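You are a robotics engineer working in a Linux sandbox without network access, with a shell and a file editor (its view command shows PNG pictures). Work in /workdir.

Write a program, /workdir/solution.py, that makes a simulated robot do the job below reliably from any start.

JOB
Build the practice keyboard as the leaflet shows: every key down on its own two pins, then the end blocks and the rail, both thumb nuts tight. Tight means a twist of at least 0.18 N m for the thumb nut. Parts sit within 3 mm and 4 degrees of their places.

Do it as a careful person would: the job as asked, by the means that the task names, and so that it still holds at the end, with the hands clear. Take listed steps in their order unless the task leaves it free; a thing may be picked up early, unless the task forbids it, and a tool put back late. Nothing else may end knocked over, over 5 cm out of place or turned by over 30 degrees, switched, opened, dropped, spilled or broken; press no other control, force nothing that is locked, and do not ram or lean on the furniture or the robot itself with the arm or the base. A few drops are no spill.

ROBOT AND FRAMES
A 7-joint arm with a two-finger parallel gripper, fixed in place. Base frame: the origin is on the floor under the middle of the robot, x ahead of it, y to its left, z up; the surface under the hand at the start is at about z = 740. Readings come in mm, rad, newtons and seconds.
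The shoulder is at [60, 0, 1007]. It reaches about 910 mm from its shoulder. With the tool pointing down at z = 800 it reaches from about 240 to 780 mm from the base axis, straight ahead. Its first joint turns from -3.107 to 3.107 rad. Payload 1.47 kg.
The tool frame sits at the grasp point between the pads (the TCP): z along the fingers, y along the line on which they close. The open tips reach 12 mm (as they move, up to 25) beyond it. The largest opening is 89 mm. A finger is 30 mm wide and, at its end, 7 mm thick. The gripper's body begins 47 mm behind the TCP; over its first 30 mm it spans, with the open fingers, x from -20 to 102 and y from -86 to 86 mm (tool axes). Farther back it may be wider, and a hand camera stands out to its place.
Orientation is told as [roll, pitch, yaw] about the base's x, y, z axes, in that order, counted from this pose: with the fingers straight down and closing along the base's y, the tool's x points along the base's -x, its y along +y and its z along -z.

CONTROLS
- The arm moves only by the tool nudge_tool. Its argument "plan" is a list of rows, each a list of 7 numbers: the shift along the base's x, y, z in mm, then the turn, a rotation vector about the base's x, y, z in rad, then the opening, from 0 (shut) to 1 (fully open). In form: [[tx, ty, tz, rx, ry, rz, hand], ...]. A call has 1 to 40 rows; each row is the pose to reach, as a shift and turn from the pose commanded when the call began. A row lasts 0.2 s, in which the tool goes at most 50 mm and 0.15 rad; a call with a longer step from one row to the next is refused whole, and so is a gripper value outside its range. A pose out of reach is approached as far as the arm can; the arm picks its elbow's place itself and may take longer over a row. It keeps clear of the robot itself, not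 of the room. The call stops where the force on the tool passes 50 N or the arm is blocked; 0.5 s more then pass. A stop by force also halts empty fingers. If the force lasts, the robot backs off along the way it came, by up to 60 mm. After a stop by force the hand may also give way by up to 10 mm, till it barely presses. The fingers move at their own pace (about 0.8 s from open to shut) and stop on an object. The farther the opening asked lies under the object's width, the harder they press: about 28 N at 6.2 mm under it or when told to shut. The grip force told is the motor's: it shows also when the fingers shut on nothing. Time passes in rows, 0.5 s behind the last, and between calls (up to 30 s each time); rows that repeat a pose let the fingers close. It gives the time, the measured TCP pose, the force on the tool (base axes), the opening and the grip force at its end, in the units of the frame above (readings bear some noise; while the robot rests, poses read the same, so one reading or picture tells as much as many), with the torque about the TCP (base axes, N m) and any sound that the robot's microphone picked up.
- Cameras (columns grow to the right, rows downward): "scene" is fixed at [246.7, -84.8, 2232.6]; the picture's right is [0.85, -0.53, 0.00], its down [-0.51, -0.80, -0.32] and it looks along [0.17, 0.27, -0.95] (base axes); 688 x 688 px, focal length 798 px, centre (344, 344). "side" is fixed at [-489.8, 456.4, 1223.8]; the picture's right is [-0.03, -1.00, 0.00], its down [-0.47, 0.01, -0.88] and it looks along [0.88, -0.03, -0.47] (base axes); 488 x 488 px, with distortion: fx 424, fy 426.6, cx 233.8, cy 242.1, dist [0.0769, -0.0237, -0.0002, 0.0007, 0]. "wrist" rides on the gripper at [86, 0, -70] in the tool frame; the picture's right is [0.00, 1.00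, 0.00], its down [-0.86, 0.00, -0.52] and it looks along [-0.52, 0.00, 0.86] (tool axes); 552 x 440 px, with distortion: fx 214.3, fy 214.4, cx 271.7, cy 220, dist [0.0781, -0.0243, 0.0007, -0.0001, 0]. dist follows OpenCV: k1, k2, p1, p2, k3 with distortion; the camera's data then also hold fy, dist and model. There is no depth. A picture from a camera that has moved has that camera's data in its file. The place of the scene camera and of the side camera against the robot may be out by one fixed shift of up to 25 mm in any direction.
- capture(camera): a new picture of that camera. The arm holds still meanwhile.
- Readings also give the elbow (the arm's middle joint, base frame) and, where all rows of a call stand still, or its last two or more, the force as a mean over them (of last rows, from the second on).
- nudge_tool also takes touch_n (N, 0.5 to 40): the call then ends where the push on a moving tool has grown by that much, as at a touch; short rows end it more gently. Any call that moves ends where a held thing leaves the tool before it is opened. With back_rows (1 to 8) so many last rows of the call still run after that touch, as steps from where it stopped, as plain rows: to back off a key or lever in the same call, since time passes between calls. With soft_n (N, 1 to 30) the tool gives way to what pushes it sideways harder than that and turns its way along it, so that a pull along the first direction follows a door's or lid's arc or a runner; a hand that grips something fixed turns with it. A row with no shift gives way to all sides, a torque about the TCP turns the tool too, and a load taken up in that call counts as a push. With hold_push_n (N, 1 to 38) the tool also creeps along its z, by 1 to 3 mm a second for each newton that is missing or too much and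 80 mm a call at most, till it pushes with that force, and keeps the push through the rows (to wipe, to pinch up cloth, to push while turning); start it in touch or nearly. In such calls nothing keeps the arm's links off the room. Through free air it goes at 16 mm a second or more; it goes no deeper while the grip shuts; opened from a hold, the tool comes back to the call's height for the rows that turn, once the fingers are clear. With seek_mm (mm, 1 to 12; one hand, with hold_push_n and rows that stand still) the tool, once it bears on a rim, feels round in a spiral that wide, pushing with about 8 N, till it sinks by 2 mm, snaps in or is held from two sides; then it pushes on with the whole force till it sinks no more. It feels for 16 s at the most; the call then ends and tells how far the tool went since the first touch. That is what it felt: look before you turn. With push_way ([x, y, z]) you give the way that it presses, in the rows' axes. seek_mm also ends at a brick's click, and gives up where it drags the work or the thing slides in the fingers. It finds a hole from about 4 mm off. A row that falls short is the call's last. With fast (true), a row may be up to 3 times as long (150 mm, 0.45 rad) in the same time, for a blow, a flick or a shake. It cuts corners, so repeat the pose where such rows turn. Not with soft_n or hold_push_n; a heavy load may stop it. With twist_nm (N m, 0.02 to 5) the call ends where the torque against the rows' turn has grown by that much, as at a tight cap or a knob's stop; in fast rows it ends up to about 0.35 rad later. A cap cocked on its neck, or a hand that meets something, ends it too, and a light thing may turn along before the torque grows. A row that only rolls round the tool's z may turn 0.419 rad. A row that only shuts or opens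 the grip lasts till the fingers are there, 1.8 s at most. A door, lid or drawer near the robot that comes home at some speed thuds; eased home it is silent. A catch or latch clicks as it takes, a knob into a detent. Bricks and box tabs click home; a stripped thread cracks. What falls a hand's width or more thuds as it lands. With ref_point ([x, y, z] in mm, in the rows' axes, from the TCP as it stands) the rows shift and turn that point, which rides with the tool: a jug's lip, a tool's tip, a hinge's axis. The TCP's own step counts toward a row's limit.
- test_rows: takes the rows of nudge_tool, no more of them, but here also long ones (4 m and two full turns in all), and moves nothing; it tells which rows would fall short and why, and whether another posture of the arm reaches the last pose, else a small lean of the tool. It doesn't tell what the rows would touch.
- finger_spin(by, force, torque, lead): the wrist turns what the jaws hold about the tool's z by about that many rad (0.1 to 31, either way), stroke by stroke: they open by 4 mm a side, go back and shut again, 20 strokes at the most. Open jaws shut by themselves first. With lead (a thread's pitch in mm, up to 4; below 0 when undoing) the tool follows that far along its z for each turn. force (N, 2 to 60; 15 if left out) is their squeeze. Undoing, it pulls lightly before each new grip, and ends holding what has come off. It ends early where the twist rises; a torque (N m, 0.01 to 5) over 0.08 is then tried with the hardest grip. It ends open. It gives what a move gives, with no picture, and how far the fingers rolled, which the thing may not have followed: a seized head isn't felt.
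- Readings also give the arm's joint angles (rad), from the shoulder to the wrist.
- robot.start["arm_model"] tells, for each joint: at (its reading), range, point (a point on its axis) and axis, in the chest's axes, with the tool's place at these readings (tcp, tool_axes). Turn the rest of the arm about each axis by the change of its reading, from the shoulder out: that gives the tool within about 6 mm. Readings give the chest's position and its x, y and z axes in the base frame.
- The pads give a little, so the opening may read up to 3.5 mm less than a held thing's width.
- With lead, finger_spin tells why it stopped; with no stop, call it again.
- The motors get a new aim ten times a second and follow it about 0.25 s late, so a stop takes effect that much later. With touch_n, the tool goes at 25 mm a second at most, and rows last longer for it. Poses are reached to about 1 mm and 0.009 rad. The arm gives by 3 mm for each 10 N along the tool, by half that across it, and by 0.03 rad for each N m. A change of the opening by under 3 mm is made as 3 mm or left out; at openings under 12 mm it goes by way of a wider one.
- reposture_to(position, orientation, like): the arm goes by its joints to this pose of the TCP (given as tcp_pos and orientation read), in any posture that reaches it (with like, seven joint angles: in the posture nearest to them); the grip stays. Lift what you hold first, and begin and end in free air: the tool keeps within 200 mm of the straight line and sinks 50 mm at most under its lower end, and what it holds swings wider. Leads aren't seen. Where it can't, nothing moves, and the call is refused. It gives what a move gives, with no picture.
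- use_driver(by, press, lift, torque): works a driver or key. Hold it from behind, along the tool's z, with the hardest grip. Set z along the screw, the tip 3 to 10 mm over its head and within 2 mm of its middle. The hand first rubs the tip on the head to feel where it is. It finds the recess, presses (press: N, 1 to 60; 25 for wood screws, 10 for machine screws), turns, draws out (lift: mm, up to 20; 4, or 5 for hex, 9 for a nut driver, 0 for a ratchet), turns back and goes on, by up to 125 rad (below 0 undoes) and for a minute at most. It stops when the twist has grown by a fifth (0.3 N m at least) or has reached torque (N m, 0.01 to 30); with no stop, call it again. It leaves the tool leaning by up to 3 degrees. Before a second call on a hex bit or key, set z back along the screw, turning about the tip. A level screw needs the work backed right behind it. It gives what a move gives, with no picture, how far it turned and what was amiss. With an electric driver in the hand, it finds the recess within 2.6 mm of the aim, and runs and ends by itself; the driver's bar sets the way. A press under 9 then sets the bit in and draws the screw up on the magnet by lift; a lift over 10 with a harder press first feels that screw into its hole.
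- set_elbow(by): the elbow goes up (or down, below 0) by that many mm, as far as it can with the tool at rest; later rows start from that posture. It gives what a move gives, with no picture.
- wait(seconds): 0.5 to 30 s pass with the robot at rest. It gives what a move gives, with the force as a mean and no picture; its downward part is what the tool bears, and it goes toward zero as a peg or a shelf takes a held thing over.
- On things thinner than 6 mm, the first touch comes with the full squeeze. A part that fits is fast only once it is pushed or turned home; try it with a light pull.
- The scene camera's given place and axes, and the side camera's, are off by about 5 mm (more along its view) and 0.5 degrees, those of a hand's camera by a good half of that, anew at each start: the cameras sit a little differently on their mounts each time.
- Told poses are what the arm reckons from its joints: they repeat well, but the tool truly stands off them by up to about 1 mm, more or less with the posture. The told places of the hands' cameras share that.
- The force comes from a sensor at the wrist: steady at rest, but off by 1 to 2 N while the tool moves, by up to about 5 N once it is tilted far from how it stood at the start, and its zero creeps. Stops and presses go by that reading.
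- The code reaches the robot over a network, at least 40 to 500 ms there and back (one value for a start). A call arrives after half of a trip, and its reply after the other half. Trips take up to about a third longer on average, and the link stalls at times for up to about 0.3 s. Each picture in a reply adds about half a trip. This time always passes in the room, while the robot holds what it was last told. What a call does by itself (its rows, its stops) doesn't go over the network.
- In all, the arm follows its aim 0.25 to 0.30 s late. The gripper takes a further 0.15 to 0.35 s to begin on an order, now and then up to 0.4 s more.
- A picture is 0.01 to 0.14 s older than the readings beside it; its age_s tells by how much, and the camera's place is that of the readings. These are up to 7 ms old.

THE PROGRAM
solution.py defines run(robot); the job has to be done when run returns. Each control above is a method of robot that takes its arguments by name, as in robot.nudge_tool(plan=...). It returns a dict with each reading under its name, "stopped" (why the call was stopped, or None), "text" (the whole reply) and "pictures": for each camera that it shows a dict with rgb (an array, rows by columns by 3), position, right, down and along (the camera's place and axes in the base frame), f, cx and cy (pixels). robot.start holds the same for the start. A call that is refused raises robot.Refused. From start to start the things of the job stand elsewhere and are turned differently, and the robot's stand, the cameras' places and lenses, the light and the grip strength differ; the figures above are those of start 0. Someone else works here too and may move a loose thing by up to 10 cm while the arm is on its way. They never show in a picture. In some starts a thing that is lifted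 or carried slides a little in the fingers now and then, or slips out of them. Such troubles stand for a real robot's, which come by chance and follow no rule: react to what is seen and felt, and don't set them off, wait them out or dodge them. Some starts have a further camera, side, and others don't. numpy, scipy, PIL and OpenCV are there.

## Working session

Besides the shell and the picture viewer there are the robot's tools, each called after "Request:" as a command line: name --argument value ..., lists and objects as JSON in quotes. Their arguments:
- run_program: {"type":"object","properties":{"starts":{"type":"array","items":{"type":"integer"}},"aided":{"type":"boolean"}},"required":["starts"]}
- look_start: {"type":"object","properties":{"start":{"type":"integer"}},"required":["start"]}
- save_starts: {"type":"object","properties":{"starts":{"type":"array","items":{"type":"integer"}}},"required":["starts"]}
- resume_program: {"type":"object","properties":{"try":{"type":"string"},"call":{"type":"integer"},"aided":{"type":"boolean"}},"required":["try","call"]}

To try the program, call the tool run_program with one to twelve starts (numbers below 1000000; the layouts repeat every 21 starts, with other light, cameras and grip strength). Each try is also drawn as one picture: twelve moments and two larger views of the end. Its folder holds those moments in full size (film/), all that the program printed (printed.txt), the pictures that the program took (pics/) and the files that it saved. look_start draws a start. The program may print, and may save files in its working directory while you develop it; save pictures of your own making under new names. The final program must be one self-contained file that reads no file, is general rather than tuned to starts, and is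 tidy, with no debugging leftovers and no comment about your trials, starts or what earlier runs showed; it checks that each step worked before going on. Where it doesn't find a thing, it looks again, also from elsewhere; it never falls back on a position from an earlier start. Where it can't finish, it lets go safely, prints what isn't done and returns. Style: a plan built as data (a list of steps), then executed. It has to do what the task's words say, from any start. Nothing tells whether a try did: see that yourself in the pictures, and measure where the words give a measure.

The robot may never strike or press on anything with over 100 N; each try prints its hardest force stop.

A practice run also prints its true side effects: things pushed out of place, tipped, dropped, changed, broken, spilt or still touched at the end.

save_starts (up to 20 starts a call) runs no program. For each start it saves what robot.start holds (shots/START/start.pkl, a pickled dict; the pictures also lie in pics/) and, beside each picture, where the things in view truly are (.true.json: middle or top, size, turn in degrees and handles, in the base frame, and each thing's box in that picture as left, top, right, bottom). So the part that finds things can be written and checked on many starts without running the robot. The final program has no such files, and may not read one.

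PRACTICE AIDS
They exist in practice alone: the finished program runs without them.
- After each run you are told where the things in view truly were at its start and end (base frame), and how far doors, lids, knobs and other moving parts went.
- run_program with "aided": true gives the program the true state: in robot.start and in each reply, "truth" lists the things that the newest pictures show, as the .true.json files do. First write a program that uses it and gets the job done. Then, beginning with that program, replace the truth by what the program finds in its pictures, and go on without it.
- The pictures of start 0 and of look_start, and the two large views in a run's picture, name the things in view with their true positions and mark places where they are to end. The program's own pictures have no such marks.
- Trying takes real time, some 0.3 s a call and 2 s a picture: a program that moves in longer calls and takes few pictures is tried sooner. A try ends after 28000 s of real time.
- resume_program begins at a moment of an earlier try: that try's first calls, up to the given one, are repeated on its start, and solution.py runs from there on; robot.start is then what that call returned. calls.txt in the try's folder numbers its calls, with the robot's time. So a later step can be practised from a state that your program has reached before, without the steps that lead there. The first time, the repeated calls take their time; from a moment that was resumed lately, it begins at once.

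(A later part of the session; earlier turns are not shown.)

```bash
cd /workdir && wc -l src/*.py
```

```text
   327 src/1_geo.py
   484 src/2_vision.py
   240 src/3_arm.py
   963 src/4_build.py
  2014 total
```

```bash
cd /workdir && sed -n 1,420p src/4_build.py
```

```text
# ---------------------------------------------------------------------------- the work

NOMINAL_TABLE = 740.0
HEADROOM = 63.0                 # of the travelling TCP over the studs: what it holds clears them
HOLD = pose(turn=(0, 0, -np.pi / 2)) @ DOWN                 # the tool on a part, camera to the rear
PLAY = 12.0                     # how much wider than a part the jaws open
CROWDED = 0.1                   # the share of the table under the fingers that may look taken up
FOUND = 0.3                     # the least support for a part that lies anyhow
ASKEW = 6.5                     # a part that is farther from a resting pose lies on top of something
MOST_DOUBTS = 3                 # so often a part that stands proud is pressed before it is taken off again
THREAD_TOP, NUT_PITCH = 64.0, 1.0
NUT_TORQUES = (0.28,) * 4 + (0.25,) * 3 + (0.22,) * 4       # asked for in turn, as weak fingers slip


def grip_on(shape):
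    """The tool's pose in the frame of a part that it holds for fitting."""
    return pose((0, shape.grip_y, shape.grip_z + tip_depth(shape.width))) @ HOLD


def end_grip(shape, rest, slack=0.0):
    """The tool's pose in the frame of a part that lies like this, leaning towards its foot; and the width.

    A quarter turn about the line on which the jaws close stands the part on that foot.
    """
    lean, y, beyond = (np.radians(62), 0, 1) if shape is THUMB_NUT else (np.pi / 4, -shape.foot * shape.half_length / 2, 0)
    body = apply(rest, shape.body(2))
    section = body[np.abs(body[:, 1] - y) < 10]
    left, right = section[:, 0].min(), section[:, 0].max()
    bottom = section[(section[:, 0] < left + 1) | (section[:, 0] > right - 1), 2].min()
    tool = flat(0, 0, 0, np.pi * (shape.foot < 0)) @ pose(turn=(lean + slack, 0, 0)) @ HOLD
    corner = (left + right) / 2, y + shape.foot * beyond, max(bottom + 1, 3)
    tool[:3, 3] = corner - apply(tool, (-15, 0, tip_depth(right - left)))
    return inv(rest) @ tool, right - left


@dataclass(eq=False)
class Grip:
    shape: Shape
    part: np.ndarray            # where the part is before it is taken
    tool: np.ndarray            # where the tool is as the jaws shut
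    opening: float              # of the jaws as they come down
    width: float                # of the jaws once they have shut
    sitting: np.ndarray         # the part's pose in the tool frame once it is held
    rest: np.ndarray            # the resting pose that it can be put down in
    traced: bool = False        # whether the camera follows the part's edges in the hand


@dataclass(eq=False)
class Step:
    name: str
    shape: Shape
    seat: np.ndarray            # the part's pose on the key bed
    pin_top: float              # the highest thing that it goes on to
    engaged: float              # with its underside lower than this it is on all its pins
    under_fingers: float        # the highest thing that the finger tips come down over
    doubts: int = 0             # how often it was not found down in its seat


class Builder:
    def __init__(self, robot):
        self.robot, self.arm = robot, Arm(robot)
        self.kinematics = self.arm.kinematics
        pictures = robot.start["pictures"]
        self.green = {name: table_colour(pictures[name]["rgb"]) for name in ("scene", "wrist")}
        self.scene_camera = told_pose(pictures["scene"])
        self.mount = CAMERA_MOUNT
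        self.level = NOMINAL_TABLE
        self.bed = self.leaflet = None
        self.table = None                                   # a grid of spots on the table
        self.free = np.zeros((CELLS, CELLS), bool)          # where the table was seen bare
        self.relief = np.zeros((CELLS, CELLS))              # how high the things on the table stand
        self.loose = []                                     # (shape, pose) of parts seen upright on the table
        self.astray = None                                  # (shape, last known pose) of a part that may lie anyhow
        self.done = []                                      # steps whose parts are on the bed
        self.held = None                                    # the Grip of what is in the hand

    @property
    def skyline(self):
        """The height of the tallest thing on the table but the leaflet."""
        tops = [self.level + STUD_TOP]
        if self.astray:
            tops.append(apply(self.astray[1], self.astray[0].body())[:, 2].max())
        return max(tops)

    def surfaces(self, with_loose):
        """Points on the table and on what is known to stand on it, and their colours."""
        sheet = lattice(np.arange(-LEAFLET_HALF, LEAFLET_HALF, 3), np.arange(0, 1, 0.01))[:, [0, 1, 1]]
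        pins = (PINS[:, None] + lattice((-2, 0, 2), (-2, 0, 2), (0, -4, -8))).reshape(-1, 3)
        things = [(np.c_[self.table, np.full(len(self.table), self.level)], "green"), (apply(self.bed, pins), "any")]
        for shape, T in [(KEY_BED, self.bed)] + [(step.shape, self.bed @ step.seat) for step in self.done]:
            things.append((apply(T, shape.skin[0]), shape.skin[2]))
        if with_loose:
            things += [(apply(T, shape.skin[0]), "any") for shape, T in self.loose]
            if self.leaflet is not None:
                things.append((apply(self.leaflet, sheet * (1, LEAFLET_RUN, LEAFLET_RISE)), "any"))
        return (np.vstack([points for points, _ in things]),
                np.concatenate([np.broadcast_to(np.array(colours, object), len(points)) for points, colours in things]))

    def map_relief(self, with_loose):
        points, _ = self.surfaces(with_loose)
        self.relief[:] = 0
        np.maximum.at(self.relief, cells(points[:, :2]), points[:, 2])

    # ------------------------------------------------------------------ looking

    def scene_view(self):
        picture = self.robot.capture(camera="scene")["pictures"]["scene"]
        view = View(picture, self.scene_camera, self.green["scene"])
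        view.solids += self.arm.solids()
        return view

    def wrist_view(self):
        picture = self.robot.capture(camera="wrist")["pictures"]["wrist"]
        tool = told_pose(picture) @ inv(CAMERA_MOUNT)       # its axes are told more finely than the tool's
        tool[:3, 3] = self.arm.tool[:3, 3]
        self.arm.tool = tool
        view = View(picture, tool @ self.mount, self.green["wrist"], tool)
        view.solids.append((tool, hand_boxes(self.arm.opening)))
        return view

    def aimed_at(self, point, twist, lean, distance):
        """The tool pose from which the wrist camera looks at the point, or None if it can't be had."""
        bearing = self.kinematics.polar(pose(point))[0]
        tool = self.kinematics.from_polar(bearing, 0, 0, twist, 0, lean)
        tool[:3, 3] += point - apply(tool @ self.mount, (0, 0, distance))
        return tool if tool[2, 3] > self.skyline + 38 and self.can_take(tool) else None

    def lookouts(self):
        """Goes to one high place over the table after another, to see it from elsewhere."""
        middle = self.kinematics.polar(pose(np.r_[self.table.mean(0), 0]))[0]
        for swing, radius in ((0.75, 380), (-0.75, 380), (0, 330), (0.75, 600), (-0.75, 600), (0.35, 480), (-0.35, 480)):
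            tool = self.kinematics.from_polar(middle + swing, radius, self.level + 310, lean_y=0.45)
            if self.can_take(tool):
                self.travel(tool)
                yield

    def survey(self):
        """Finds the leaflet and the key bed, and calibrates both cameras on the bed."""
        scene = self.scene_view()
        self.table = table_spots(scene, self.level)
        best, places = 0, self.lookouts()
        while True:
            score, leaflet = find_leaflet(scene, self.level, self.table[(self.table % 24 == 8).all(1)])
            if score > max(best, 0.7):
                best, self.leaflet = score, leaflet
            beds = search(scene, KEY_BED, self.level, self.table)
            if beds and best > 0.88:
                break
            if next(places, "none left"):
                if beds:
                    break
                raise Trouble("the key bed is not to be seen")
            scene = self.scene_view()
        self.bed = beds[0][1]
        if self.twisted():
            self.straighten(self.arm.aim)
        self.calibrate_wrist()
        rough = self.bed @ inv(beds[0][1]) @ scene.camera

        def arrange(x):
            scene.camera = self.bed @ nudged(x) @ inv(self.bed) @ rough
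            return self.bed

        arm, scene.solids = scene.solids, []
        adjust([scene], KEY_BED, arrange, (5, 5, 20, 0.8, 0.8, 2), (4, 2.5, 1.5))
        self.scene_camera, scene.solids = scene.camera, arm
        self.table = table_spots(scene, self.level)
        score, leaflet = find_leaflet(scene, self.level, self.table[(self.table % 24 == 8).all(1)])
        if score > 0.7:
            self.leaflet = leaflet
        self.remember(scene, self.table)
        self.note_free(scene)

    def spot_bed(self, view, within):
        """The key bed's pose by a search of a wrist view, or None."""
        spots = self.bed[:2, 3] + lattice(*[np.arange(-within, within + 1, 5)] * 2)
        for level in self.level + np.array([0, 15, -15, 30, -30, 50, -50]):
            for _, T in search(view, KEY_BED, level, spots)[:1]:
                T, share = refine(view, KEY_BED, T, (8, 8, 12, 0.7, 0.7, 4), (10, 6, 4, 2.5, 1.5))
                if share > 0.5:
                    return T
        return None

    def calibrate_wrist(self):
        """Finds how the wrist camera sits on the hand, and the bed's pose, from several sides."""
        views, seen = [], []
        for twist, lean in ((-2.3, 0), (-1.3, 0.45), (-0.4, -0.1), (0.4, 0.4), (1.3, 0), (2.3, 0.45)):
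            aims = (self.aimed_at(apply(self.bed, (0, 0, BOARD_TOP)), twist, lean, distance)
                    for distance in range(210, 400, 20))
            tool = next((aim for aim in aims if aim is not None), None)
            if tool is None:
                continue
            self.travel(tool)
            view = self.wrist_view()
            bed = self.spot_bed(view, 150)
            if bed is not None:
                self.bed = levelled(bed, bed[2, 3])
                views.append(view)
                seen.append(inv(view.camera) @ bed)
        if len(views) < 4:
            raise Trouble("the wrist camera does not see the key bed well enough")
        rough = self.bed

        def arrange(x):
            for view in views:
                view.camera = view.tool @ CAMERA_MOUNT @ nudged(x[:6])
            return rough @ nudged(np.r_[x[6:9], 0, 0, x[9]])

        def mismatch(x):
            bed, corners = arrange(x), KEY_BED.body(300)
            return np.r_[np.concatenate([(apply(view.camera @ T, corners) - apply(bed, corners)).ravel()
                                         for view, T in zip(views, seen)]), x[:6] / 3]

        guess = least_squares(mismatch, np.zeros(10), loss="soft_l1").x
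        self.bed, x, share = adjust(views, KEY_BED, lambda x: arrange(guess + x),
                                    (3, 3, 3, 0.5, 0.5, 0.5, 3, 3, 3, 1), (4, 2.5, 1.5, 1.5))
        if share < 0.5:
            raise Trouble("the wrist camera's views of the key bed do not agree")
        self.mount = CAMERA_MOUNT @ nudged((guess + x)[:6])
        self.level = self.bed[2, 3]
        # The pictures tell least about how far back along the fingers the camera sits; a touch tells that.
        error = self.touch(self.bed @ pose((0, 30, BOARD_TOP + BOARD_BEVEL)))
        if abs(error) > 6:
            raise Trouble("the key bed is not felt where it is seen")
        self.mount = pose((0, 0, -error)) @ self.mount
        self.bed, self.level = raised(self.bed, error), self.level + error

    def on_bed(self, T, margin=0):
        x, y, _ = np.abs(apply(inv(self.bed), T[:3, 3]))
        return x < 130 + margin and y < 103 + margin

    def remember(self, view, spots, shapes=None):
        """Notes the loose parts that the view shows, in place of older sightings of them."""
        shapes = shapes or [*WHITE_KEYS.values(), BLACK_KEY, END_BLOCK, RAIL, THUMB_NUT]
        found = [(shape, T) for shape, T in find_parts(view, shapes, self.level, spots) if not self.on_bed(T)]
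        self.loose = found + [(shape, T) for shape, T in self.loose if all(apart(T, new) > 20 for _, new in found)]

    def sightings(self, shape):
        """Where a part of this shape was seen; when these give out, it looks again and from elsewhere."""
        def noted():
            while any(kind is shape for kind, _ in self.loose):
                index = min((i for i, (kind, _) in enumerate(self.loose) if kind is shape),
                            key=lambda i: apart(self.loose[i][1], self.bed))
                yield self.loose.pop(index)[1]

        yield from noted()
        self.remember(self.scene_view(), self.table)
        yield from noted()
        for _ in self.lookouts():
            self.remember(self.scene_view(), self.table)
            yield from noted()
        for _ in self.lookouts():
            self.remember(self.wrist_view(), self.table, [shape])
            yield from noted()

    def measure_loose(self, view, shape, near):
        """The exact pose of the part that lies nearest to a sighting, or None."""
        spots = near[:2, 3] + lattice(*[np.arange(-180, 181, 3)] * 2)
        found = [(kind, T) for kind, T in find_parts(view, [shape], self.level, spots) if not self.on_bed(T)]
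        for T in sorted((T for kind, T in found if kind is shape), key=lambda T: apart(T, near)):
            ways = [T, T @ flat(0, 0, 0, np.pi)] if shape is END_BLOCK else [T]
            fits = [refine(view, shape, way, ON_TABLE) for way in ways]
            T, share = fits[0]
            if shape is END_BLOCK:
                holes = [view.chance_at("hole", apply(fit, disc(0, 57, 31, 2))).mean() for fit, _ in fits]
                T, share = fits[np.argmax(holes)]
                share *= max(holes) > max(0.25, 2 * min(holes))
            if share > 0.45:
                return levelled(T, self.level)
        return None

    def measure_held(self, view):
        """Measures how the part sits between the fingers, where it may have slid; tells whether the view shows it."""
        shape, guess = self.held.shape, self.held.sitting
        edges = in_sight(view, shape, view.tool @ guess).sum()
        T, firm = refine(view, shape, view.tool @ guess, FIRM_IN_JAWS, (6, 3, 1.5, 1.5))
        best = max(firm + 0.12, 0.5)
        starts = lattice((0, -8, 8, -16, 16), (0, -5, -10), (0, -0.09, 0.09, -0.2, 0.2, -0.35, 0.35))
        starts = sorted(starts, key=lambda start: norm(start * (1, 0.8, 70)))
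        for along, up, pitch in starts[:0 if firm > 0.84 else 2 if firm > 0.72 else None]:
            if best > max(0.8, firm + 0.12):
                break
            slid = pose((along, 0, -up), (0, pitch, 0)) @ guess
            seen, share = refine(view, shape, view.tool @ slid, LOOSE_IN_JAWS, (9, 5, 2.5, 1.5, 1.5))
            share *= min(in_sight(view, shape, seen).sum() / max(edges, 1), 1)
            if share > best:
                self.held.sitting, best = inv(view.tool) @ seen, share + 0.03
        if self.held.sitting is guess and firm > 0.55:
            # The grip tells height and pitch better than a picture does: only the hole's line of sight is taken.
            seen = inv(view.tool) @ T
            hole, eye, up = (0, shape.holes[0], shape.height), self.mount[:3, 3], guess[:3, 2]
            sight, seen = apply(seen, hole) - eye, guess @ flat(0, 0, 0, yaw_of(inv(guess) @ seen))
            expected = apply(seen, hole) - eye
            seen[:3, 3] += sight * (expected @ up) / (sight @ up) - expected
            self.held.sitting = seen
        return self.held.sitting is not guess

    def measure_bed(self, view):
        """Follows the key bed, which is loose and may have been moved; tells whether the view shows it."""
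        keyboard = assembled((step.shape, step.seat) for step in self.done)

        def guesses():
            yield self.bed, (3, 2, 1.5, 1.5)
            yield self.bed, (12, 8, 5, 3, 2, 1.5)
            spots = self.bed[:2, 3] + lattice(*[np.arange(-150, 151, 7)] * 2)
            yield search_bed(view, keyboard, self.level, spots)[1], (10, 6, 4, 2.5, 1.5, 1.5)

        for guess, reaches in guesses():
            T, share = refine(view, keyboard, raised(guess, self.level - guess[2, 3]), ON_BED, reaches)
            if share > 0.62:
                self.bed = levelled(T, T[2, 3])
                return True
        return False

    def find_bed(self):
        """Finds the key bed again, from farther off and from several sides."""
        for twist, lean in ((0, 0), (1.5, 0.2), (-1.5, 0.2), (2.6, 0), (0, 0.4)):
            aims = (self.aimed_at(self.bed[:3, 3], twist, lean, distance) for distance in (330, 290, 380))
            tool = next((aim for aim in aims if aim is not None), None)
            if tool is not None:
                self.travel(tool)
                if self.measure_bed(self.wrist_view()):
                    return
        raise Trouble("the key bed is not to be seen")

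    def look_around(self, point):
        """Wrist views of the point from up to four sides."""
        views, eyes = [], []
        for distance, lean in product((230, 290, 360), (-0.15, -0.4, 0.1, 0.4, 0.9)):
            for twist in (0.8, 2.3, -0.8, -2.3, 0, 1.55, -1.55):
                tool = self.aimed_at(point, twist, lean, distance) if len(eyes) < 4 else None
                if tool is not None:
                    eye = apply(tool, self.mount[:3, 3]) - point
                    if all(norm(eye / norm(eye) - other) > 0.55 for _, other, _ in eyes):
                        eyes.append((twist, eye / norm(eye), tool))
        self.arm.aim_jaws(FULL_OPENING)
        for _, _, tool in sorted(eyes, key=lambda eye: eye[0] * np.sign(-self.arm.joints[6])):
            self.travel(tool)
            views.append(self.wrist_view())
        return views

    def suspects(self, shape):
        """Places where the scene camera shows something of this shape's colours that is not accounted for."""
        for _ in self.lookouts():
            clues = Clues(self.scene_view(), *self.surfaces(True))
            strength = np.zeros((CELLS, CELLS), np.float32)
            strength[cells(self.table)] = clues.for_any_of(shape, np.c_[self.table, np.full(len(self.table), self.level + 10)])
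            strength = cv2.GaussianBlur(np.maximum(strength, 0), (0, 0), shape.half_length / GRID / 3)[cells(self.table)]
            for _ in range(2):
                spot = self.table[strength.argmax()]
                strength[norm(self.table - spot, axis=1) < 150] = 0
                yield flat(*spot, self.level)

    def find_astray(self):
        """The pose of the part that has gone astray, however it lies, and a view of it."""
        shape, last = self.astray
        for near in chain([last], islice(self.suspects(shape), 6)):
            for _ in range(3):
                views = self.look_around(np.r_[near[:2, 3], self.level + 15])
                if len(views) < 2:
                    break
                any(self.measure_bed(view) for view in views if apart(near, self.bed) < 300)
                known = self.surfaces(True)
                score, T = find_anyhow([Clues(view, *known) for view in views], shape, near, self.level)
                if score < FOUND:
                    break
                if apart(T, near) < 70:
                    rest, T, down = shape.nearest_rest(T, self.level)
                    if shape.other_faces and rest is not shape.standing and shape.distance(T, down) < ASKEW:
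                        T = tell_way_up(views, shape, T, self.level)
                    self.astray = shape, T
                    return T, max(views, key=lambda view: -view.camera[2, 2])
                near = T
        raise Trouble(f"the {shape.name} is nowhere to be seen")

    # ------------------------------------------------------------------ getting about

    def clearance(self, points):
        """How far the points stay from the leaflet."""
        if self.leaflet is None:
            return np.inf
        x, y, z = apply(inv(self.leaflet), points).T
        before = (z * LEAFLET_RUN - y * LEAFLET_RISE) / np.hypot(LEAFLET_RUN, LEAFLET_RISE)
        return np.max([np.abs(x) - LEAFLET_HALF, before, z - LEAFLET_RISE, y - LEAFLET_RUN - 60], axis=0).min()

    def can_take(self, tool, opening=FULL_OPENING, margin=15):
        """Whether the arm reaches the pose and stays clear of the leaflet in it."""
        if self.clearance(apply(tool, hand_points(round(opening)))) < margin:
            return False
        joints = self.kinematics.solve(tool)
        if joints is None:
            return False
        elbow, wrist = self.kinematics.forward(joints)[1][[3, 5]]
        return self.clearance(np.linspace(elbow, wrist, 6)) > 75

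    def carried_points(self):
        """Points of the hand and of what it holds, in the tool frame."""
        if not self.held:
            return hand_points(FULL_OPENING)
        return np.vstack([hand_points(round(self.arm.opening)), apply(self.held.sitting, self.held.shape.body())])

    def free_way(self, target):
        """The rows of the shortest way to the pose that is clear of the leaflet and high over the studs."""
        points, ends = self.carried_points(), (self.arm.aim, target)
        wanted = min(25, *(self.clearance(apply(T, points)) - 3 for T in ends))
        hanging = max(T[2, 3] - apply(T, points)[:, 2].min() for T in self.arm.path(target, 0, 0))
        height = self.skyline + max(HEADROOM, 18 + hanging)
        for extra, inward in ((0, 0), (0, 40), (0, 100), (60, 0), (60, 100), (0, 200), (0, 400), (200, 0), (200, 200)):
            poses = self.arm.path(target, height + extra, inward)
            if all(self.clearance(apply(T, points)) > wanted and self.kinematics.spare_reach(T) > 2 for T in poses):
                return poses
        raise Trouble("no free way was found")

    def twisted(self):
        """Whether the arm has swung its elbow far aside or turned its wrist over."""
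        joints = self.kinematics.solve(self.arm.aim, self.arm.joints[6])
        if joints is None:
            return False
        shoulder, _, upper_arm, _, forearm, _, _ = np.abs(joints - self.arm.joints)
```

```bash
cd /workdir && sed -n 420,700p src/4_build.py
```

```text
        shoulder, _, upper_arm, _, forearm, _, _ = np.abs(joints - self.arm.joints)
        return max(shoulder, upper_arm, forearm * (abs(joints[5]) > 0.3)) > 0.8

    def straighten(self, tool):
        """Brings the arm into its usual posture, as little above the pose as leaves it room for that."""
        bearing, radius, height, twist, *lean = self.kinematics.polar(tool)
        points = self.carried_points()
        for lift, reach in product((20, 60, 120, 200, 300), (radius, 480)):
            joints = self.kinematics.solve(self.kinematics.from_polar(bearing, reach, height + lift, twist, *lean),
                                           self.arm.joints[6])
            if joints is None:
                continue
            postures = self.kinematics.postures(self.arm.joints, joints)
            swept = [apply(self.kinematics.forward(posture)[0], points)
                     for a, b in zip([self.arm.joints] + postures, postures) for posture in np.linspace(a, b, 7)]
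            lowest, nearest = min(self.skyline + 10, swept[0][:, 2].min() - 2), min(15, self.clearance(swept[0]) - 2)
            if np.min(swept, (0, 1))[2] > lowest and self.clearance(np.vstack(swept)) > nearest:
                if all(self.arm.reposture(posture) for posture in postures):
                    return

    def travel(self, target):
        """Takes the tool, and what it holds, to the pose."""
        for attempt in range(5):
            arrived = self.arm.follow(self.free_way(target))
            if self.arm.reply["stopped"]:
                raise Trouble(f"the way was cut short: {self.arm.reply['stopped']}")
            if arrived and (attempt > 1 or not self.twisted()):
                return
            self.straighten(target if apart(target, self.arm.aim) < 60 else self.arm.aim)
        raise Trouble("the arm does not get there")

    # ------------------------------------------------------------------ picking up

    def over(self, tool):
        """The pose at travel height from which the tool comes down to this one."""
        station = self.kinematics.polar(tool)
        station[2] = max(station[2] + 45, self.skyline + HEADROOM)
        return self.kinematics.within_reach(*station)

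    def crowding(self, view, T):
        """Gives the function that tells how much of the table under the low parts of a hand near T is taken up."""
        spots = np.c_[T[:2, 3] + lattice(*[np.arange(-300, 301, 4)] * 2), np.full(151 ** 2, self.level)]
        green = spots[view.chance_at("green", spots) > 0.9, :2]
        table = Delaunay(cv2.convexHull(green.astype(np.float32))[:, 0])

        def share(tool, opening):
            points = apply(tool, np.vstack([box_points(box, 6) for box in hand_boxes(opening + 3)[:6]]))
            points = points[points[:, 2] < self.level + 33]
            points[:, 2] = self.level
            counted = view.shows(points) & (table.find_simplex(points[:, :2]) >= 0)
            return np.mean(counted * view.chance_at("not green", points))

        return share

    def can_grip(self, tool, opening):
        """Whether the hand can come down to the pose without meeting the keyboard or the leaflet."""
        points = apply(tool, hand_points(round(opening), True))
        return ((points[:, 2] > self.relief[cells(points[:, :2])]).all()
                and all(self.can_take(T, opening, 8) for T in (tool, raised(tool, 35), self.over(tool))))

    def handy_grips(self, shape, T, rest=UPRIGHT):
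        """The grips that bring a part that rests like this a step nearer to its seat.

        An upright part is taken as it is fitted; one that has toppled is taken so that it can be
        stood on its foot; one that stands is taken so that it can be laid down upright. The nut
        is turned by a little less, as the hand is so near the table, and tips the rest of the way.
        """
        slack = np.radians(10) * (shape is THUMB_NUT)
        if rest is UPRIGHT:
            tool, width, play, goal, most_twist = grip_on(shape), shape.width, PLAY, UPRIGHT, np.pi
            sitting = inv(tool)
        elif rest is shape.standing:
            (tool, width), play, goal, most_twist = end_grip(shape, UPRIGHT, slack), 2 * PLAY, UPRIGHT, 2.6
            sitting = inv(end_grip(shape, UPRIGHT)[0])
        else:
            (tool, width), play, goal, most_twist = end_grip(shape, rest), PLAY, shape.standing, 2.6
            sitting = inv(end_grip(shape, rest, slack)[0])
        ways = [(abs(self.kinematics.polar(way @ tool)[3]), way) for way in shape.ways(T) if tilt_of(way @ inv(rest)) < 0.05]
        return (Grip(shape, way, way @ tool, width + play, width, sitting, goal)
                for twist, way in sorted(ways, key=lambda way: way[0])
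                if twist <= most_twist and self.can_grip(way @ tool, width + play))

    def reaching_grip(self, shape, T, rest, crowding):
        """A grip just to move a part that is too far off, hemmed in, or on top of something.

        The hand takes it by an end and leans; where that is not enough it comes a little askew,
        and the jaws turn the part as they shut.
        """
        place, body = T @ inv(rest), apply(rest, shape.body(4))
        end, holds = max(body[:, 1].max() - 20, 0), []
        for y in sorted({0, end / 3, -end / 3, 2 * end / 3, end, -end}, key=abs):
            section = body[np.abs(body[:, 1] - y) < 15]
            (left, _, bottom), (right, _, top) = section.min(0), section.max(0)
            depths = np.linspace(max(bottom + 3.5, top - 28), top - 6, 1 if place[2, 3] < self.level + 1 else 3)
            holds += [((left + right) / 2, y, z, right - left) for z in depths]
        holds.sort(key=lambda hold: round(hold[2] / 4))
        if shape is THUMB_NUT and abs(rest[2, 2]) > 0.9:
            turns, rolls, skews = np.arange(0, 2 * np.pi, np.pi / 12), [0], [0]
        else:
            turns, rolls, skews = (0, np.pi), np.radians(np.arange(-15, 16, 5)), np.radians(np.arange(-42, 43, 7))
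        roll_scale = 0.14 if shape is BLACK_KEY else 0.2
        tilts = sorted(product(np.radians(np.arange(0, 61, 6)), rolls, skews),
                       key=lambda tilt: norm(np.divide(tilt, (0.9, roll_scale, 0.4))))
        best, least, patience = None, np.inf, 300
        for (lean, roll, skew), (x, y, z, width), turn in product(tilts, holds, turns):
            def placed(roll, skew):
                tool = flat(0, 0, 0, turn + skew) @ pose(turn=(0, roll, 0)) @ pose(turn=(lean, 0, 0)) @ HOLD
                tool[:2, 3] = (x, y) - apply(tool, (-5, 0, tip_depth(width) - 8))[:2]
                tool[2, 3] = z - apply(tool, finger_tips(width))[:, 2].min()
                return tool

            tool = placed(roll, skew)
            if self.kinematics.spare_reach(raised(place @ tool, 35)) < 9:
                continue
            across, sideways, depth = apply(inv(tool), body).T
            sideways = sideways[(np.abs(across) < 22) & (depth < tip_depth(width) + 2)]
            opening = max(np.ptp(sideways), width) + PLAY
            if opening > FULL_OPENING:
                continue
            tool = place @ tool @ pose((0, (sideways.max() + sideways.min()) / 2, 0))
            tool = raised(tool, max(0, self.level + 3 - apply(tool, finger_tips(opening))[:, 2].min()))
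            taken_up = crowding(tool, opening)
            if taken_up < least - 0.03 and self.can_grip(tool, opening):
                best, least = Grip(shape, T, tool, opening, width, inv(placed(0, 0)) @ rest, rest), taken_up
            patience -= best is not None
            if least < CROWDED or not patience:
                break
        if best is None:
            raise Trouble("it lies out of reach")
        return best

    def examine(self, shape, T):
        """Looks closely at a sighting; gives the part's exact pose, or None if it isn't there, and the view."""
        self.arm.aim_jaws(FULL_OPENING)
        for _ in range(3):
            grip = next(self.handy_grips(shape, T), None)
            if grip:
                tool = self.over(grip.tool)
            else:
                aims = (self.aimed_at(T[:3, 3], twist, lean, distance) for distance in (220, 260, 310, 380)
                        for twist, lean in ((0, 0.55), (0, 0.8), (0, 1.0), (0, 1.2), (2.7, 0), (-2.7, 0), (1.6, 0), (-1.6, 0)))
                tool = next((aim for aim in aims if aim is not None), None)
                if tool is None:
                    return None, None
            self.travel(tool)
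            view = self.wrist_view()
            found = self.measure_loose(view, shape, T)
            if found is None or apart(found, T) < 20 and (shape is not END_BLOCK or found[:2, 1] @ T[:2, 1] > 0):
                break
            T = found
        return found, view

    def locate(self, shape):
        """The exact pose of an upright part of this shape, and a view of it."""
        first = None
        for sighting in self.sightings(shape):
            first = sighting if first is None else first
            T, view = self.examine(shape, sighting)
            if T is not None:
                return T, view
        self.astray = shape, self.bed if first is None else first
        raise Trouble(f"no {shape.name} is to be seen upright on the table")

    def take(self, grip):
        """Shuts the jaws on a part and lifts it."""
        shape, tool, loose = grip.shape, grip.tool, self.loose
        least, most, grip.traced = 6, grip.opening - 4, not self.astray
        self.arm.aim_jaws(grip.opening)
        if grip.traced:
            self.loose = [(shape, grip.part)] + loose
        self.travel(self.over(tool))
        if grip.traced:
            self.arm.move(raised(tool, 35), step=25)
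            seen, share = refine(self.wrist_view(), shape, grip.part, ROUND_ON_TABLE if shape is THUMB_NUT else ON_TABLE)
            if share < 0.45:
                raise Trouble("it is no longer where it was seen")
            tool = levelled(seen, self.level) @ inv(grip.part) @ tool
            self.arm.move(raised(tool, 33), step=10)
            least, most = grip.width - 5.5, max(grip.width + 2.5, grip.opening - PLAY - 2)
        if not self.arm.feel_to(tool, 6):
            raise Trouble("the fingers met something on their way down")
        self.arm.jaws(0)
        if not least < self.arm.opening < most:
            raise Trouble(f"the grip is {self.arm.opening:.0f} mm wide instead of {grip.width:.0f}")
        grip.sitting = pose((inv(tool) @ self.arm.tool)[:3, 3] * (-1, 0, -1)) @ grip.sitting
        if self.astray and not self.arm.feel_to(raised(self.arm.aim, 30), 8):
            raise Trouble("it does not come up freely")
        self.held, self.loose, self.astray = grip, loose, None
        self.arm.move(raised(self.arm.aim, 10), step=5)
        self.arm.move(raised(tool, 42), self.over(tool), step=25)
        self.held_view()

    def held_view(self):
        """A wrist view, and whether the held part could be measured in it."""
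        view = self.wrist_view()
        if self.arm.opening < 6:
            raise Trouble("it has slipped out of the fingers")
        measured = self.held.traced and self.measure_held(view)
        view.solids.append((view.tool @ self.held.sitting, grown(self.held.shape.boxes, 3)))
        return view, measured

    def note_free(self, view, near=None):
        """Notes which spots of the table the view shows bare and which taken up."""
        spots = self.table if near is None else self.table[norm(self.table - near[:2, 3], axis=1) < 170]
        points = np.c_[spots, np.full(len(spots), self.level)]
        shown = view.shows(points)
        self.free[cells(spots[shown])] = view.chance_at("green", points[shown]) > 0.5

    def setting_down(self, T):
        """The tool's pose for letting go of the held part at T, with the fingers clear of the table."""
        tool = T @ inv(self.held.sitting)
        tips = apply(tool, np.vstack([finger_tips(self.held.width), finger_tips(self.held.width + PLAY)]))
        return raised(tool, max(0, self.level + 2.5 - tips[:, 2].min()))

    def room(self, places):
        """How much bare table there is round the held part at each of the places (x, y, yaw)."""
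        half_width, half_length, _ = np.abs(apply(self.held.rest, self.held.shape.body())).max(0)
        free = self.free.copy()
        free[cells(apply(self.bed, box_points((-135, 135, -108, 108, 0, 0), 2))[:, :2])] = False
        room = cv2.distanceTransform(cv2.medianBlur(free.astype(np.uint8), 3), cv2.DIST_L2, 5) * GRID - half_width
        along = np.c_[-np.sin(places[:, 2]), np.cos(places[:, 2])]
        return np.min([room[cells(places[:, :2] + y * along)] for y in np.linspace(-1, 1, 13) * half_length], axis=0)

    def free_place(self):
        """A bare place (x, y, yaw) for the held part, if possible one from which it can be taken handily."""
        shape, rest = self.held.shape, self.held.rest
        wanted, farthest = (90, 590) if rest is shape.standing else (30, 680)
        radii = norm(self.table - self.kinematics.shoulder[:2], axis=1)
        middles = self.table[(radii > 330) & (radii < farthest) & self.free[cells(self.table)]
                             & (self.table % (2 * GRID) == 0).all(1)]
        places = np.vstack([np.c_[middles, np.full(len(middles), yaw)] for yaw in np.arange(0, 2 * np.pi, np.pi / 18)])
        room = self.room(places)
        places, room = places[room > 12], room[room > 12]
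        bearing = np.arctan2(*(places[:, :2] - self.kinematics.shoulder[:2]).T[::-1])
        hand = rest @ inv(self.held.sitting) @ DOWN
        twist = np.abs(wrap(np.pi + bearing - places[:, 2] - yaw_of(hand)))
        easiest = 0.7 if hand[2, 0] < -0.4 else 0           # leaning straight outwards would stretch the wrist
        order = np.argsort(750 * np.maximum(1 - room / wanted, 0) + 70 * np.abs(twist - easiest)
                           + 0.6 * norm(places[:, :2] - self.arm.tool[:2, 3], axis=1))
        for handy, (x, y, yaw) in product((True, False), places[np.r_[order[:1500:3], order[1500:40000:47]]]):
            T = flat(x, y, self.level, yaw) @ rest
            if (self.can_grip(self.setting_down(T), self.held.width + PLAY)
                    and (not handy or next(self.handy_grips(shape, T, rest), None))):
                return x, y, yaw
        raise Trouble("there is no free place to put it down")

    def put_down(self):
        """Puts the held part down on a bare place of the table; gives its pose there."""
        shape = self.held.shape
        scene = self.scene_view()
        scene.solids.append((self.arm.tool @ self.held.sitting, grown(shape.boxes, 12)))
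        self.note_free(scene)
        for _ in range(8):
            x, y, yaw = self.free_place()
            spot = flat(x, y, self.level, yaw) @ self.held.rest
            self.travel(self.over(self.setting_down(spot)))
            view, _ = self.held_view()
            view.solids.append((view.tool @ self.held.sitting, grown(shape.boxes, 10)))
            self.note_free(view, spot)
            tool = self.setting_down(spot)
            if self.room(np.array([(x, y, yaw)]))[0] < 10 or not self.can_grip(tool, self.held.width + PLAY):
                continue
            self.arm.move(self.over(tool), step=25)
            if self.arm.feel_to(raised(tool, 25), 4):
                self.arm.feel_to(raised(tool, -6), 4, 1.5)
            down = (self.arm.tool - tool)[2, 3] < 11
            if down:
                self.arm.jaws(self.arm.opening + PLAY)
                self.held, self.astray = None, (shape, spot)
            self.arm.move(raised(self.arm.aim, 25), self.over(tool), step=15)
            if down:
                return spot
            self.free[cells(apply(spot, shape.body(2))[:, :2])] = False
        raise Trouble("it can't be put down")

    def best_grip(self, shape, T, rest, view):
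        """A handy grip on a part on the table if there is one with room for the fingers, else a reaching one."""
        view.solids.append((T, grown(shape.boxes, 3)))
        crowding = self.crowding(view, T)
        for grip in self.handy_grips(shape, T, rest):
            if crowding(grip.tool, grip.opening) < CROWDED:
```

```bash
cd /workdir && sed -n 700,963p src/4_build.py
```

```text
            if crowding(grip.tool, grip.opening) < CROWDED:
                return grip, True
        return self.reaching_grip(shape, T, rest, crowding), False

    def pick(self, shape):
        """Takes a part of this shape in the grip that it is fitted with."""
        for _ in range(3):
            self.map_relief(False)
            T, view = self.locate(shape)
            grip, handy = self.best_grip(shape, T, UPRIGHT, view)
            self.take(grip)
            if handy:
                return
            self.loose.insert(0, (shape, self.put_down()))
            self.astray = None
        raise Trouble("it can't be taken in the grip that it is fitted with")

    def retrieve(self, step):
        """Sets the part that has gone astray upright on the table; or tells that it is on its pins after all."""
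        shape = step.shape
        if step.doubts < MOST_DOUBTS and self.on_bed(self.astray[1]):
            self.arm.aim_jaws(FULL_OPENING)
            self.travel(self.over(self.bed @ step.seat @ grip_on(shape)))
            if self.seen_in_place(step):
                self.astray = shape, self.bed @ step.seat
                return True
        for _ in range(7):
            T, view = self.find_astray()
            proud = np.clip((T - self.bed @ step.seat)[2, 3], 0, step.engaged - step.seat[2, 3] + 1.5)
            if step.doubts < MOST_DOUBTS and min(shape.distance(way, raised(self.bed @ step.seat, proud)) for way in shape.ways(T)) < 4:
                return True
            self.map_relief(True)
            rest, T, on_table = shape.nearest_rest(T, self.level)
            if shape.distance(T, on_table) > ASKEW:
                grip = self.reaching_grip(shape, T, rest, lambda tool, opening: 0)
            elif rest is UPRIGHT:
                self.loose.insert(0, (shape, on_table))
                self.astray = None
                return False
            else:
                grip, _ = self.best_grip(shape, on_table, rest, view)
            self.take(grip)
            T = self.put_down()
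            if grip.rest is shape.standing:
                for grip in islice(self.handy_grips(shape, T, grip.rest), 1):
                    self.take(grip)
                    self.put_down()
        raise Trouble("it can't be set upright")

    # ------------------------------------------------------------------ fitting

    def tool_for(self, step, height):
        """The tool's pose that has the held part over its seat with its underside at this height."""
        return self.bed @ raised(step.seat, height - step.seat[2, 3]) @ inv(self.held.sitting)

    def held_height(self):
        """How high over the bed the held part's underside is, at the higher of its holes."""
        holes = [(0, y, 0) for y in self.held.shape.holes]
        return apply(inv(self.bed) @ self.arm.tool @ self.held.sitting, holes)[:, 2].max()

    def hover(self, step, height):
        """Holds the part over its seat, and measures the part and the bed in one picture."""
        for _ in range(6):
            target = self.tool_for(step, height)
            if apart(target, self.arm.aim) > 8:
                self.travel(self.tool_for(step, STUD_TOP + 14))
                target = self.arm.aim
            elif not self.arm.feel_to(target, 6):
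                raise Trouble("something is in its way over the key bed")
            view, measured = self.held_view()
            if not measured:
                raise Trouble("it is not to be seen between the fingers")
            if not self.measure_bed(view):
                self.find_bed()
            elif self.held_height() < height + 8 and apart(self.tool_for(step, height), target) < 8:
                return
        raise Trouble("the key bed does not stay where it is")

    def lower(self, step):
        """Lowers the held part on its pins as far as the fingers can go; where it meets a pin, it tries beside."""
        shape = step.shape
        step.seat = min((way for way in shape.ways(step.seat) if tilt_of(way) < 0.1),
                        key=lambda seat: abs(self.kinematics.polar(self.bed @ seat @ HOLD)[3]))
        hover = step.pin_top + 4
        holes = np.array([(0, y, 0) for y in shape.holes])
        for k in range(12):
            self.hover(step, hover)
            sitting = self.held.sitting
            if tilt_of(grip_on(shape) @ sitting) > 0.1:
                raise Trouble("it has turned in the fingers")
            radius = 0.6 * np.sqrt(k)
            aside = flat(radius * np.sin(2.4 * k), radius * np.cos(2.4 * k), 0, 0.002 * radius * (k % 3 - 1))
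            target = self.tool_for(step, hover) @ sitting @ aside @ inv(sitting)
            self.arm.settle(target, apply(sitting, holes), (0.4, 0.5)[:len(holes)])
            tips = apply(inv(sitting), finger_tips(self.arm.opening))[:, 2].min()
            lowest = max(step.seat[2, 3] + 1, step.under_fingers + 1.5 - tips)
            enough = max(step.engaged, lowest + 2.5)
            unhindered = self.arm.feel_to(raised(self.arm.aim, lowest - self.held_height()), 4.5, 1.2)
            threadless = shape is THUMB_NUT and unhindered
            if self.held_height() < enough and not threadless:
                self.held_view()
                if self.held_height() < enough + 1:
                    return
            self.arm.move(raised(self.arm.aim, hover - apply(inv(self.bed) @ self.arm.tool, sitting[:3, 3])[2]), step=4)
            if threadless:
                raise Trouble("it does not meet the thread")
        raise Trouble("it does not go on to its pins")

    def tighten(self):
        """Spins the nut between the jaws down till it has twice stood up to the twist."""
        firm = 0
        for torque in NUT_TORQUES:
            self.arm.note(self.robot.finger_spin(by=31, torque=torque, lead=NUT_PITCH))
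            firm = firm + 1 if "torque asked for" in (self.arm.reply["stopped"] or "") else 0
            if firm == 2:
                return
        raise Trouble("it does not get tight")

    def let_go(self):
        self.arm.jaws(self.arm.opening + 6)
        self.arm.move(raised(self.arm.aim, 20), step=10)
        self.arm.aim_jaws(FULL_OPENING)
        self.arm.rise_to(self.skyline + HEADROOM)

    def touch(self, surface, forces=(5,)):
        """Presses on a level surface with the shut fingers, harder while it stands proud; gives by how much it does."""
        tool = surface @ pose((0, 0, tip_depth(0))) @ HOLD
        self.arm.aim_jaws(0)
        self.travel(self.over(tool))
        self.arm.move(raised(tool, 30), step=12)
        for force in forces:
            self.arm.feel_to(raised(tool, -7), force, 3)
            proud = (self.arm.tool - tool)[2, 3]
            if proud < 1.5:
                break
        self.arm.move(raised(tool, 30), self.over(tool), step=20)
        return proud

    def press_home(self, step):
        """Presses the part down; gives how high it then stands over its seat."""
        return self.touch(self.bed @ step.seat @ pose((0, 0, max(box[5] for box in step.shape.boxes))), (5, 15))

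    def seen_in_place(self, step):
        view = self.wrist_view()
        view.solids.append((self.bed @ step.seat, grown(step.shape.boxes, 1)))
        if not self.measure_bed(view):
            return False
        view.solids.pop()
        seat = self.bed @ step.seat
        T, share = refine(view, step.shape, seat, IN_SEAT)
        holes = [(0, y, 0) for y in step.shape.holes]
        return share > 0.5 and norm((apply(T, holes) - apply(seat, holes))[:, :2], axis=1).max() < 2.5

    def fit(self, step):
        self.lower(step)
        self.held, self.astray = None, (step.shape, self.bed @ step.seat)
        if step.shape is THUMB_NUT:
            self.tighten()
        self.let_go()
        if not self.seen_in_place(step):
            raise Trouble("it is not seen in its seat")

    def resume_tightening(self, step):
        """Takes up a nut again that is on its stud."""
        tool = self.bed @ step.seat @ grip_on(THUMB_NUT)
        tool[2, 3] += max((self.astray[1] - self.bed @ step.seat)[2, 3], 0)
        self.arm.aim_jaws(THUMB_NUT.width + PLAY)
        self.travel(self.over(tool))
        if not self.arm.feel_to(tool, 6):
            raise Trouble("the fingers met something on their way down")
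        self.tighten()
        self.let_go()

    def recover(self):
        """After a trouble: frees the hand and takes it up out of the way."""
        if self.held:
            self.arm.jaws(0)
            if self.arm.opening > 6:
                self.arm.rise_to(self.skyline + HEADROOM, 10)
                self.put_down()
                return
            shape, T = self.held.shape, self.arm.tool @ self.held.sitting
            self.held, self.astray = None, (shape, levelled(T, self.level))
        self.arm.jaws(min(self.arm.opening + PLAY, FULL_OPENING))
        self.arm.rise_to(self.skyline + HEADROOM, 15)

    def carry_out(self, step):
        """Fits a part, or goes on with the one that has gone astray, and checks by touch that it is down."""
        if not (self.astray and self.retrieve(step)):
            self.pick(step.shape)
            step.doubts = 0
            self.fit(step)
        elif step.shape is THUMB_NUT:
            self.resume_tightening(step)
        proud = self.press_home(step)
        if abs(proud) > 2.6:
            step.doubts += 1 if proud > 0 else MOST_DOUBTS
            raise Trouble("it is not felt down in its seat")
        self.astray = None
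        self.done.append(step)

    def persist(self, name, job):
        """Does the job, with new tries after troubles; tells whether it is done."""
        for attempt in range(12):
            try:
                if attempt:
                    self.recover()
                job()
                return True
            except (Trouble, self.robot.Refused) as trouble:
                print(f"{name}: {trouble}")
        return False

    def let_down(self):
        """Lowers what is in the hand till it rests on whatever is under it, and lets go."""
        if self.held:
            hanging = apply(self.arm.tool, self.carried_points())[:, 2].min() - self.level
            self.arm.feel_to(raised(self.arm.aim, -hanging - 5), 4)
            self.held = None
        self.recover()

    def withdraw(self):
        """Puts down what may still be in the hand, and leaves the hand open and high over the work."""
        for job in (self.recover, self.recover, self.let_down, self.recover):
            try:
                job()
                self.arm.aim_jaws(FULL_OPENING)
                self.arm.rise_to(self.skyline + HEADROOM + 40)
                return
            except (Trouble, self.robot.Refused) as trouble:
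                print(f"withdrawal: {trouble}")


def key_step(name, shape, x, under_fingers):
    rear_hole = shape.half_length - 12
    return Step(name, shape, flat(x, REAR_PIN_Y - rear_hole, FELT_TOP), REAR_PIN_TOP, FRONT_PIN_TOP - 4.5, under_fingers)


def make_plan():
    """The leaflet's steps, in its order."""
    keys_top, black_top, blocks_top = FELT_TOP + 20, FELT_TOP + 31.2, BOARD_TOP + 31
    white = zip(WHITE_KEYS.values(), WHITE_X)
    black = zip(("C", "D", "F", "G", "A"), BLACK_X)
    sides = (("left", -STUD_X), ("right", STUD_X))
    return [
        *(key_step(f"key {key.name}", key, x, keys_top if key.name in ("F", "high C") else FELT_TOP) for key, x in white),
        *(key_step(f"key {name} sharp", BLACK_KEY, x, keys_top) for name, x in black),
        *(Step(f"{side} end block", END_BLOCK, flat(x, -0.3, BOARD_TOP), STUD_TOP, DOWEL_TOP - 6, keys_top)
          for side, x in sides),
        Step("rail", RAIL, flat(0, STUD_Y, blocks_top, np.pi / 2), STUD_TOP, STUD_TOP - 16, black_top),
        *(Step(f"{side} thumb nut", THUMB_NUT, flat(x, STUD_Y, blocks_top + 12), STUD_TOP, THREAD_TOP + 2.5, blocks_top + 12)
          for side, x in sides),
    ]


def run(robot):
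    plan, builder = make_plan(), Builder(robot)
    if builder.persist("survey", builder.survey):
        for step in plan:
            if not builder.persist(step.name, lambda: builder.carry_out(step)):
                break
    builder.withdraw()
    left = [step.name for step in plan if step not in builder.done]
    print("Not done: " + ", ".join(left) if left else "The keyboard is built.")
```

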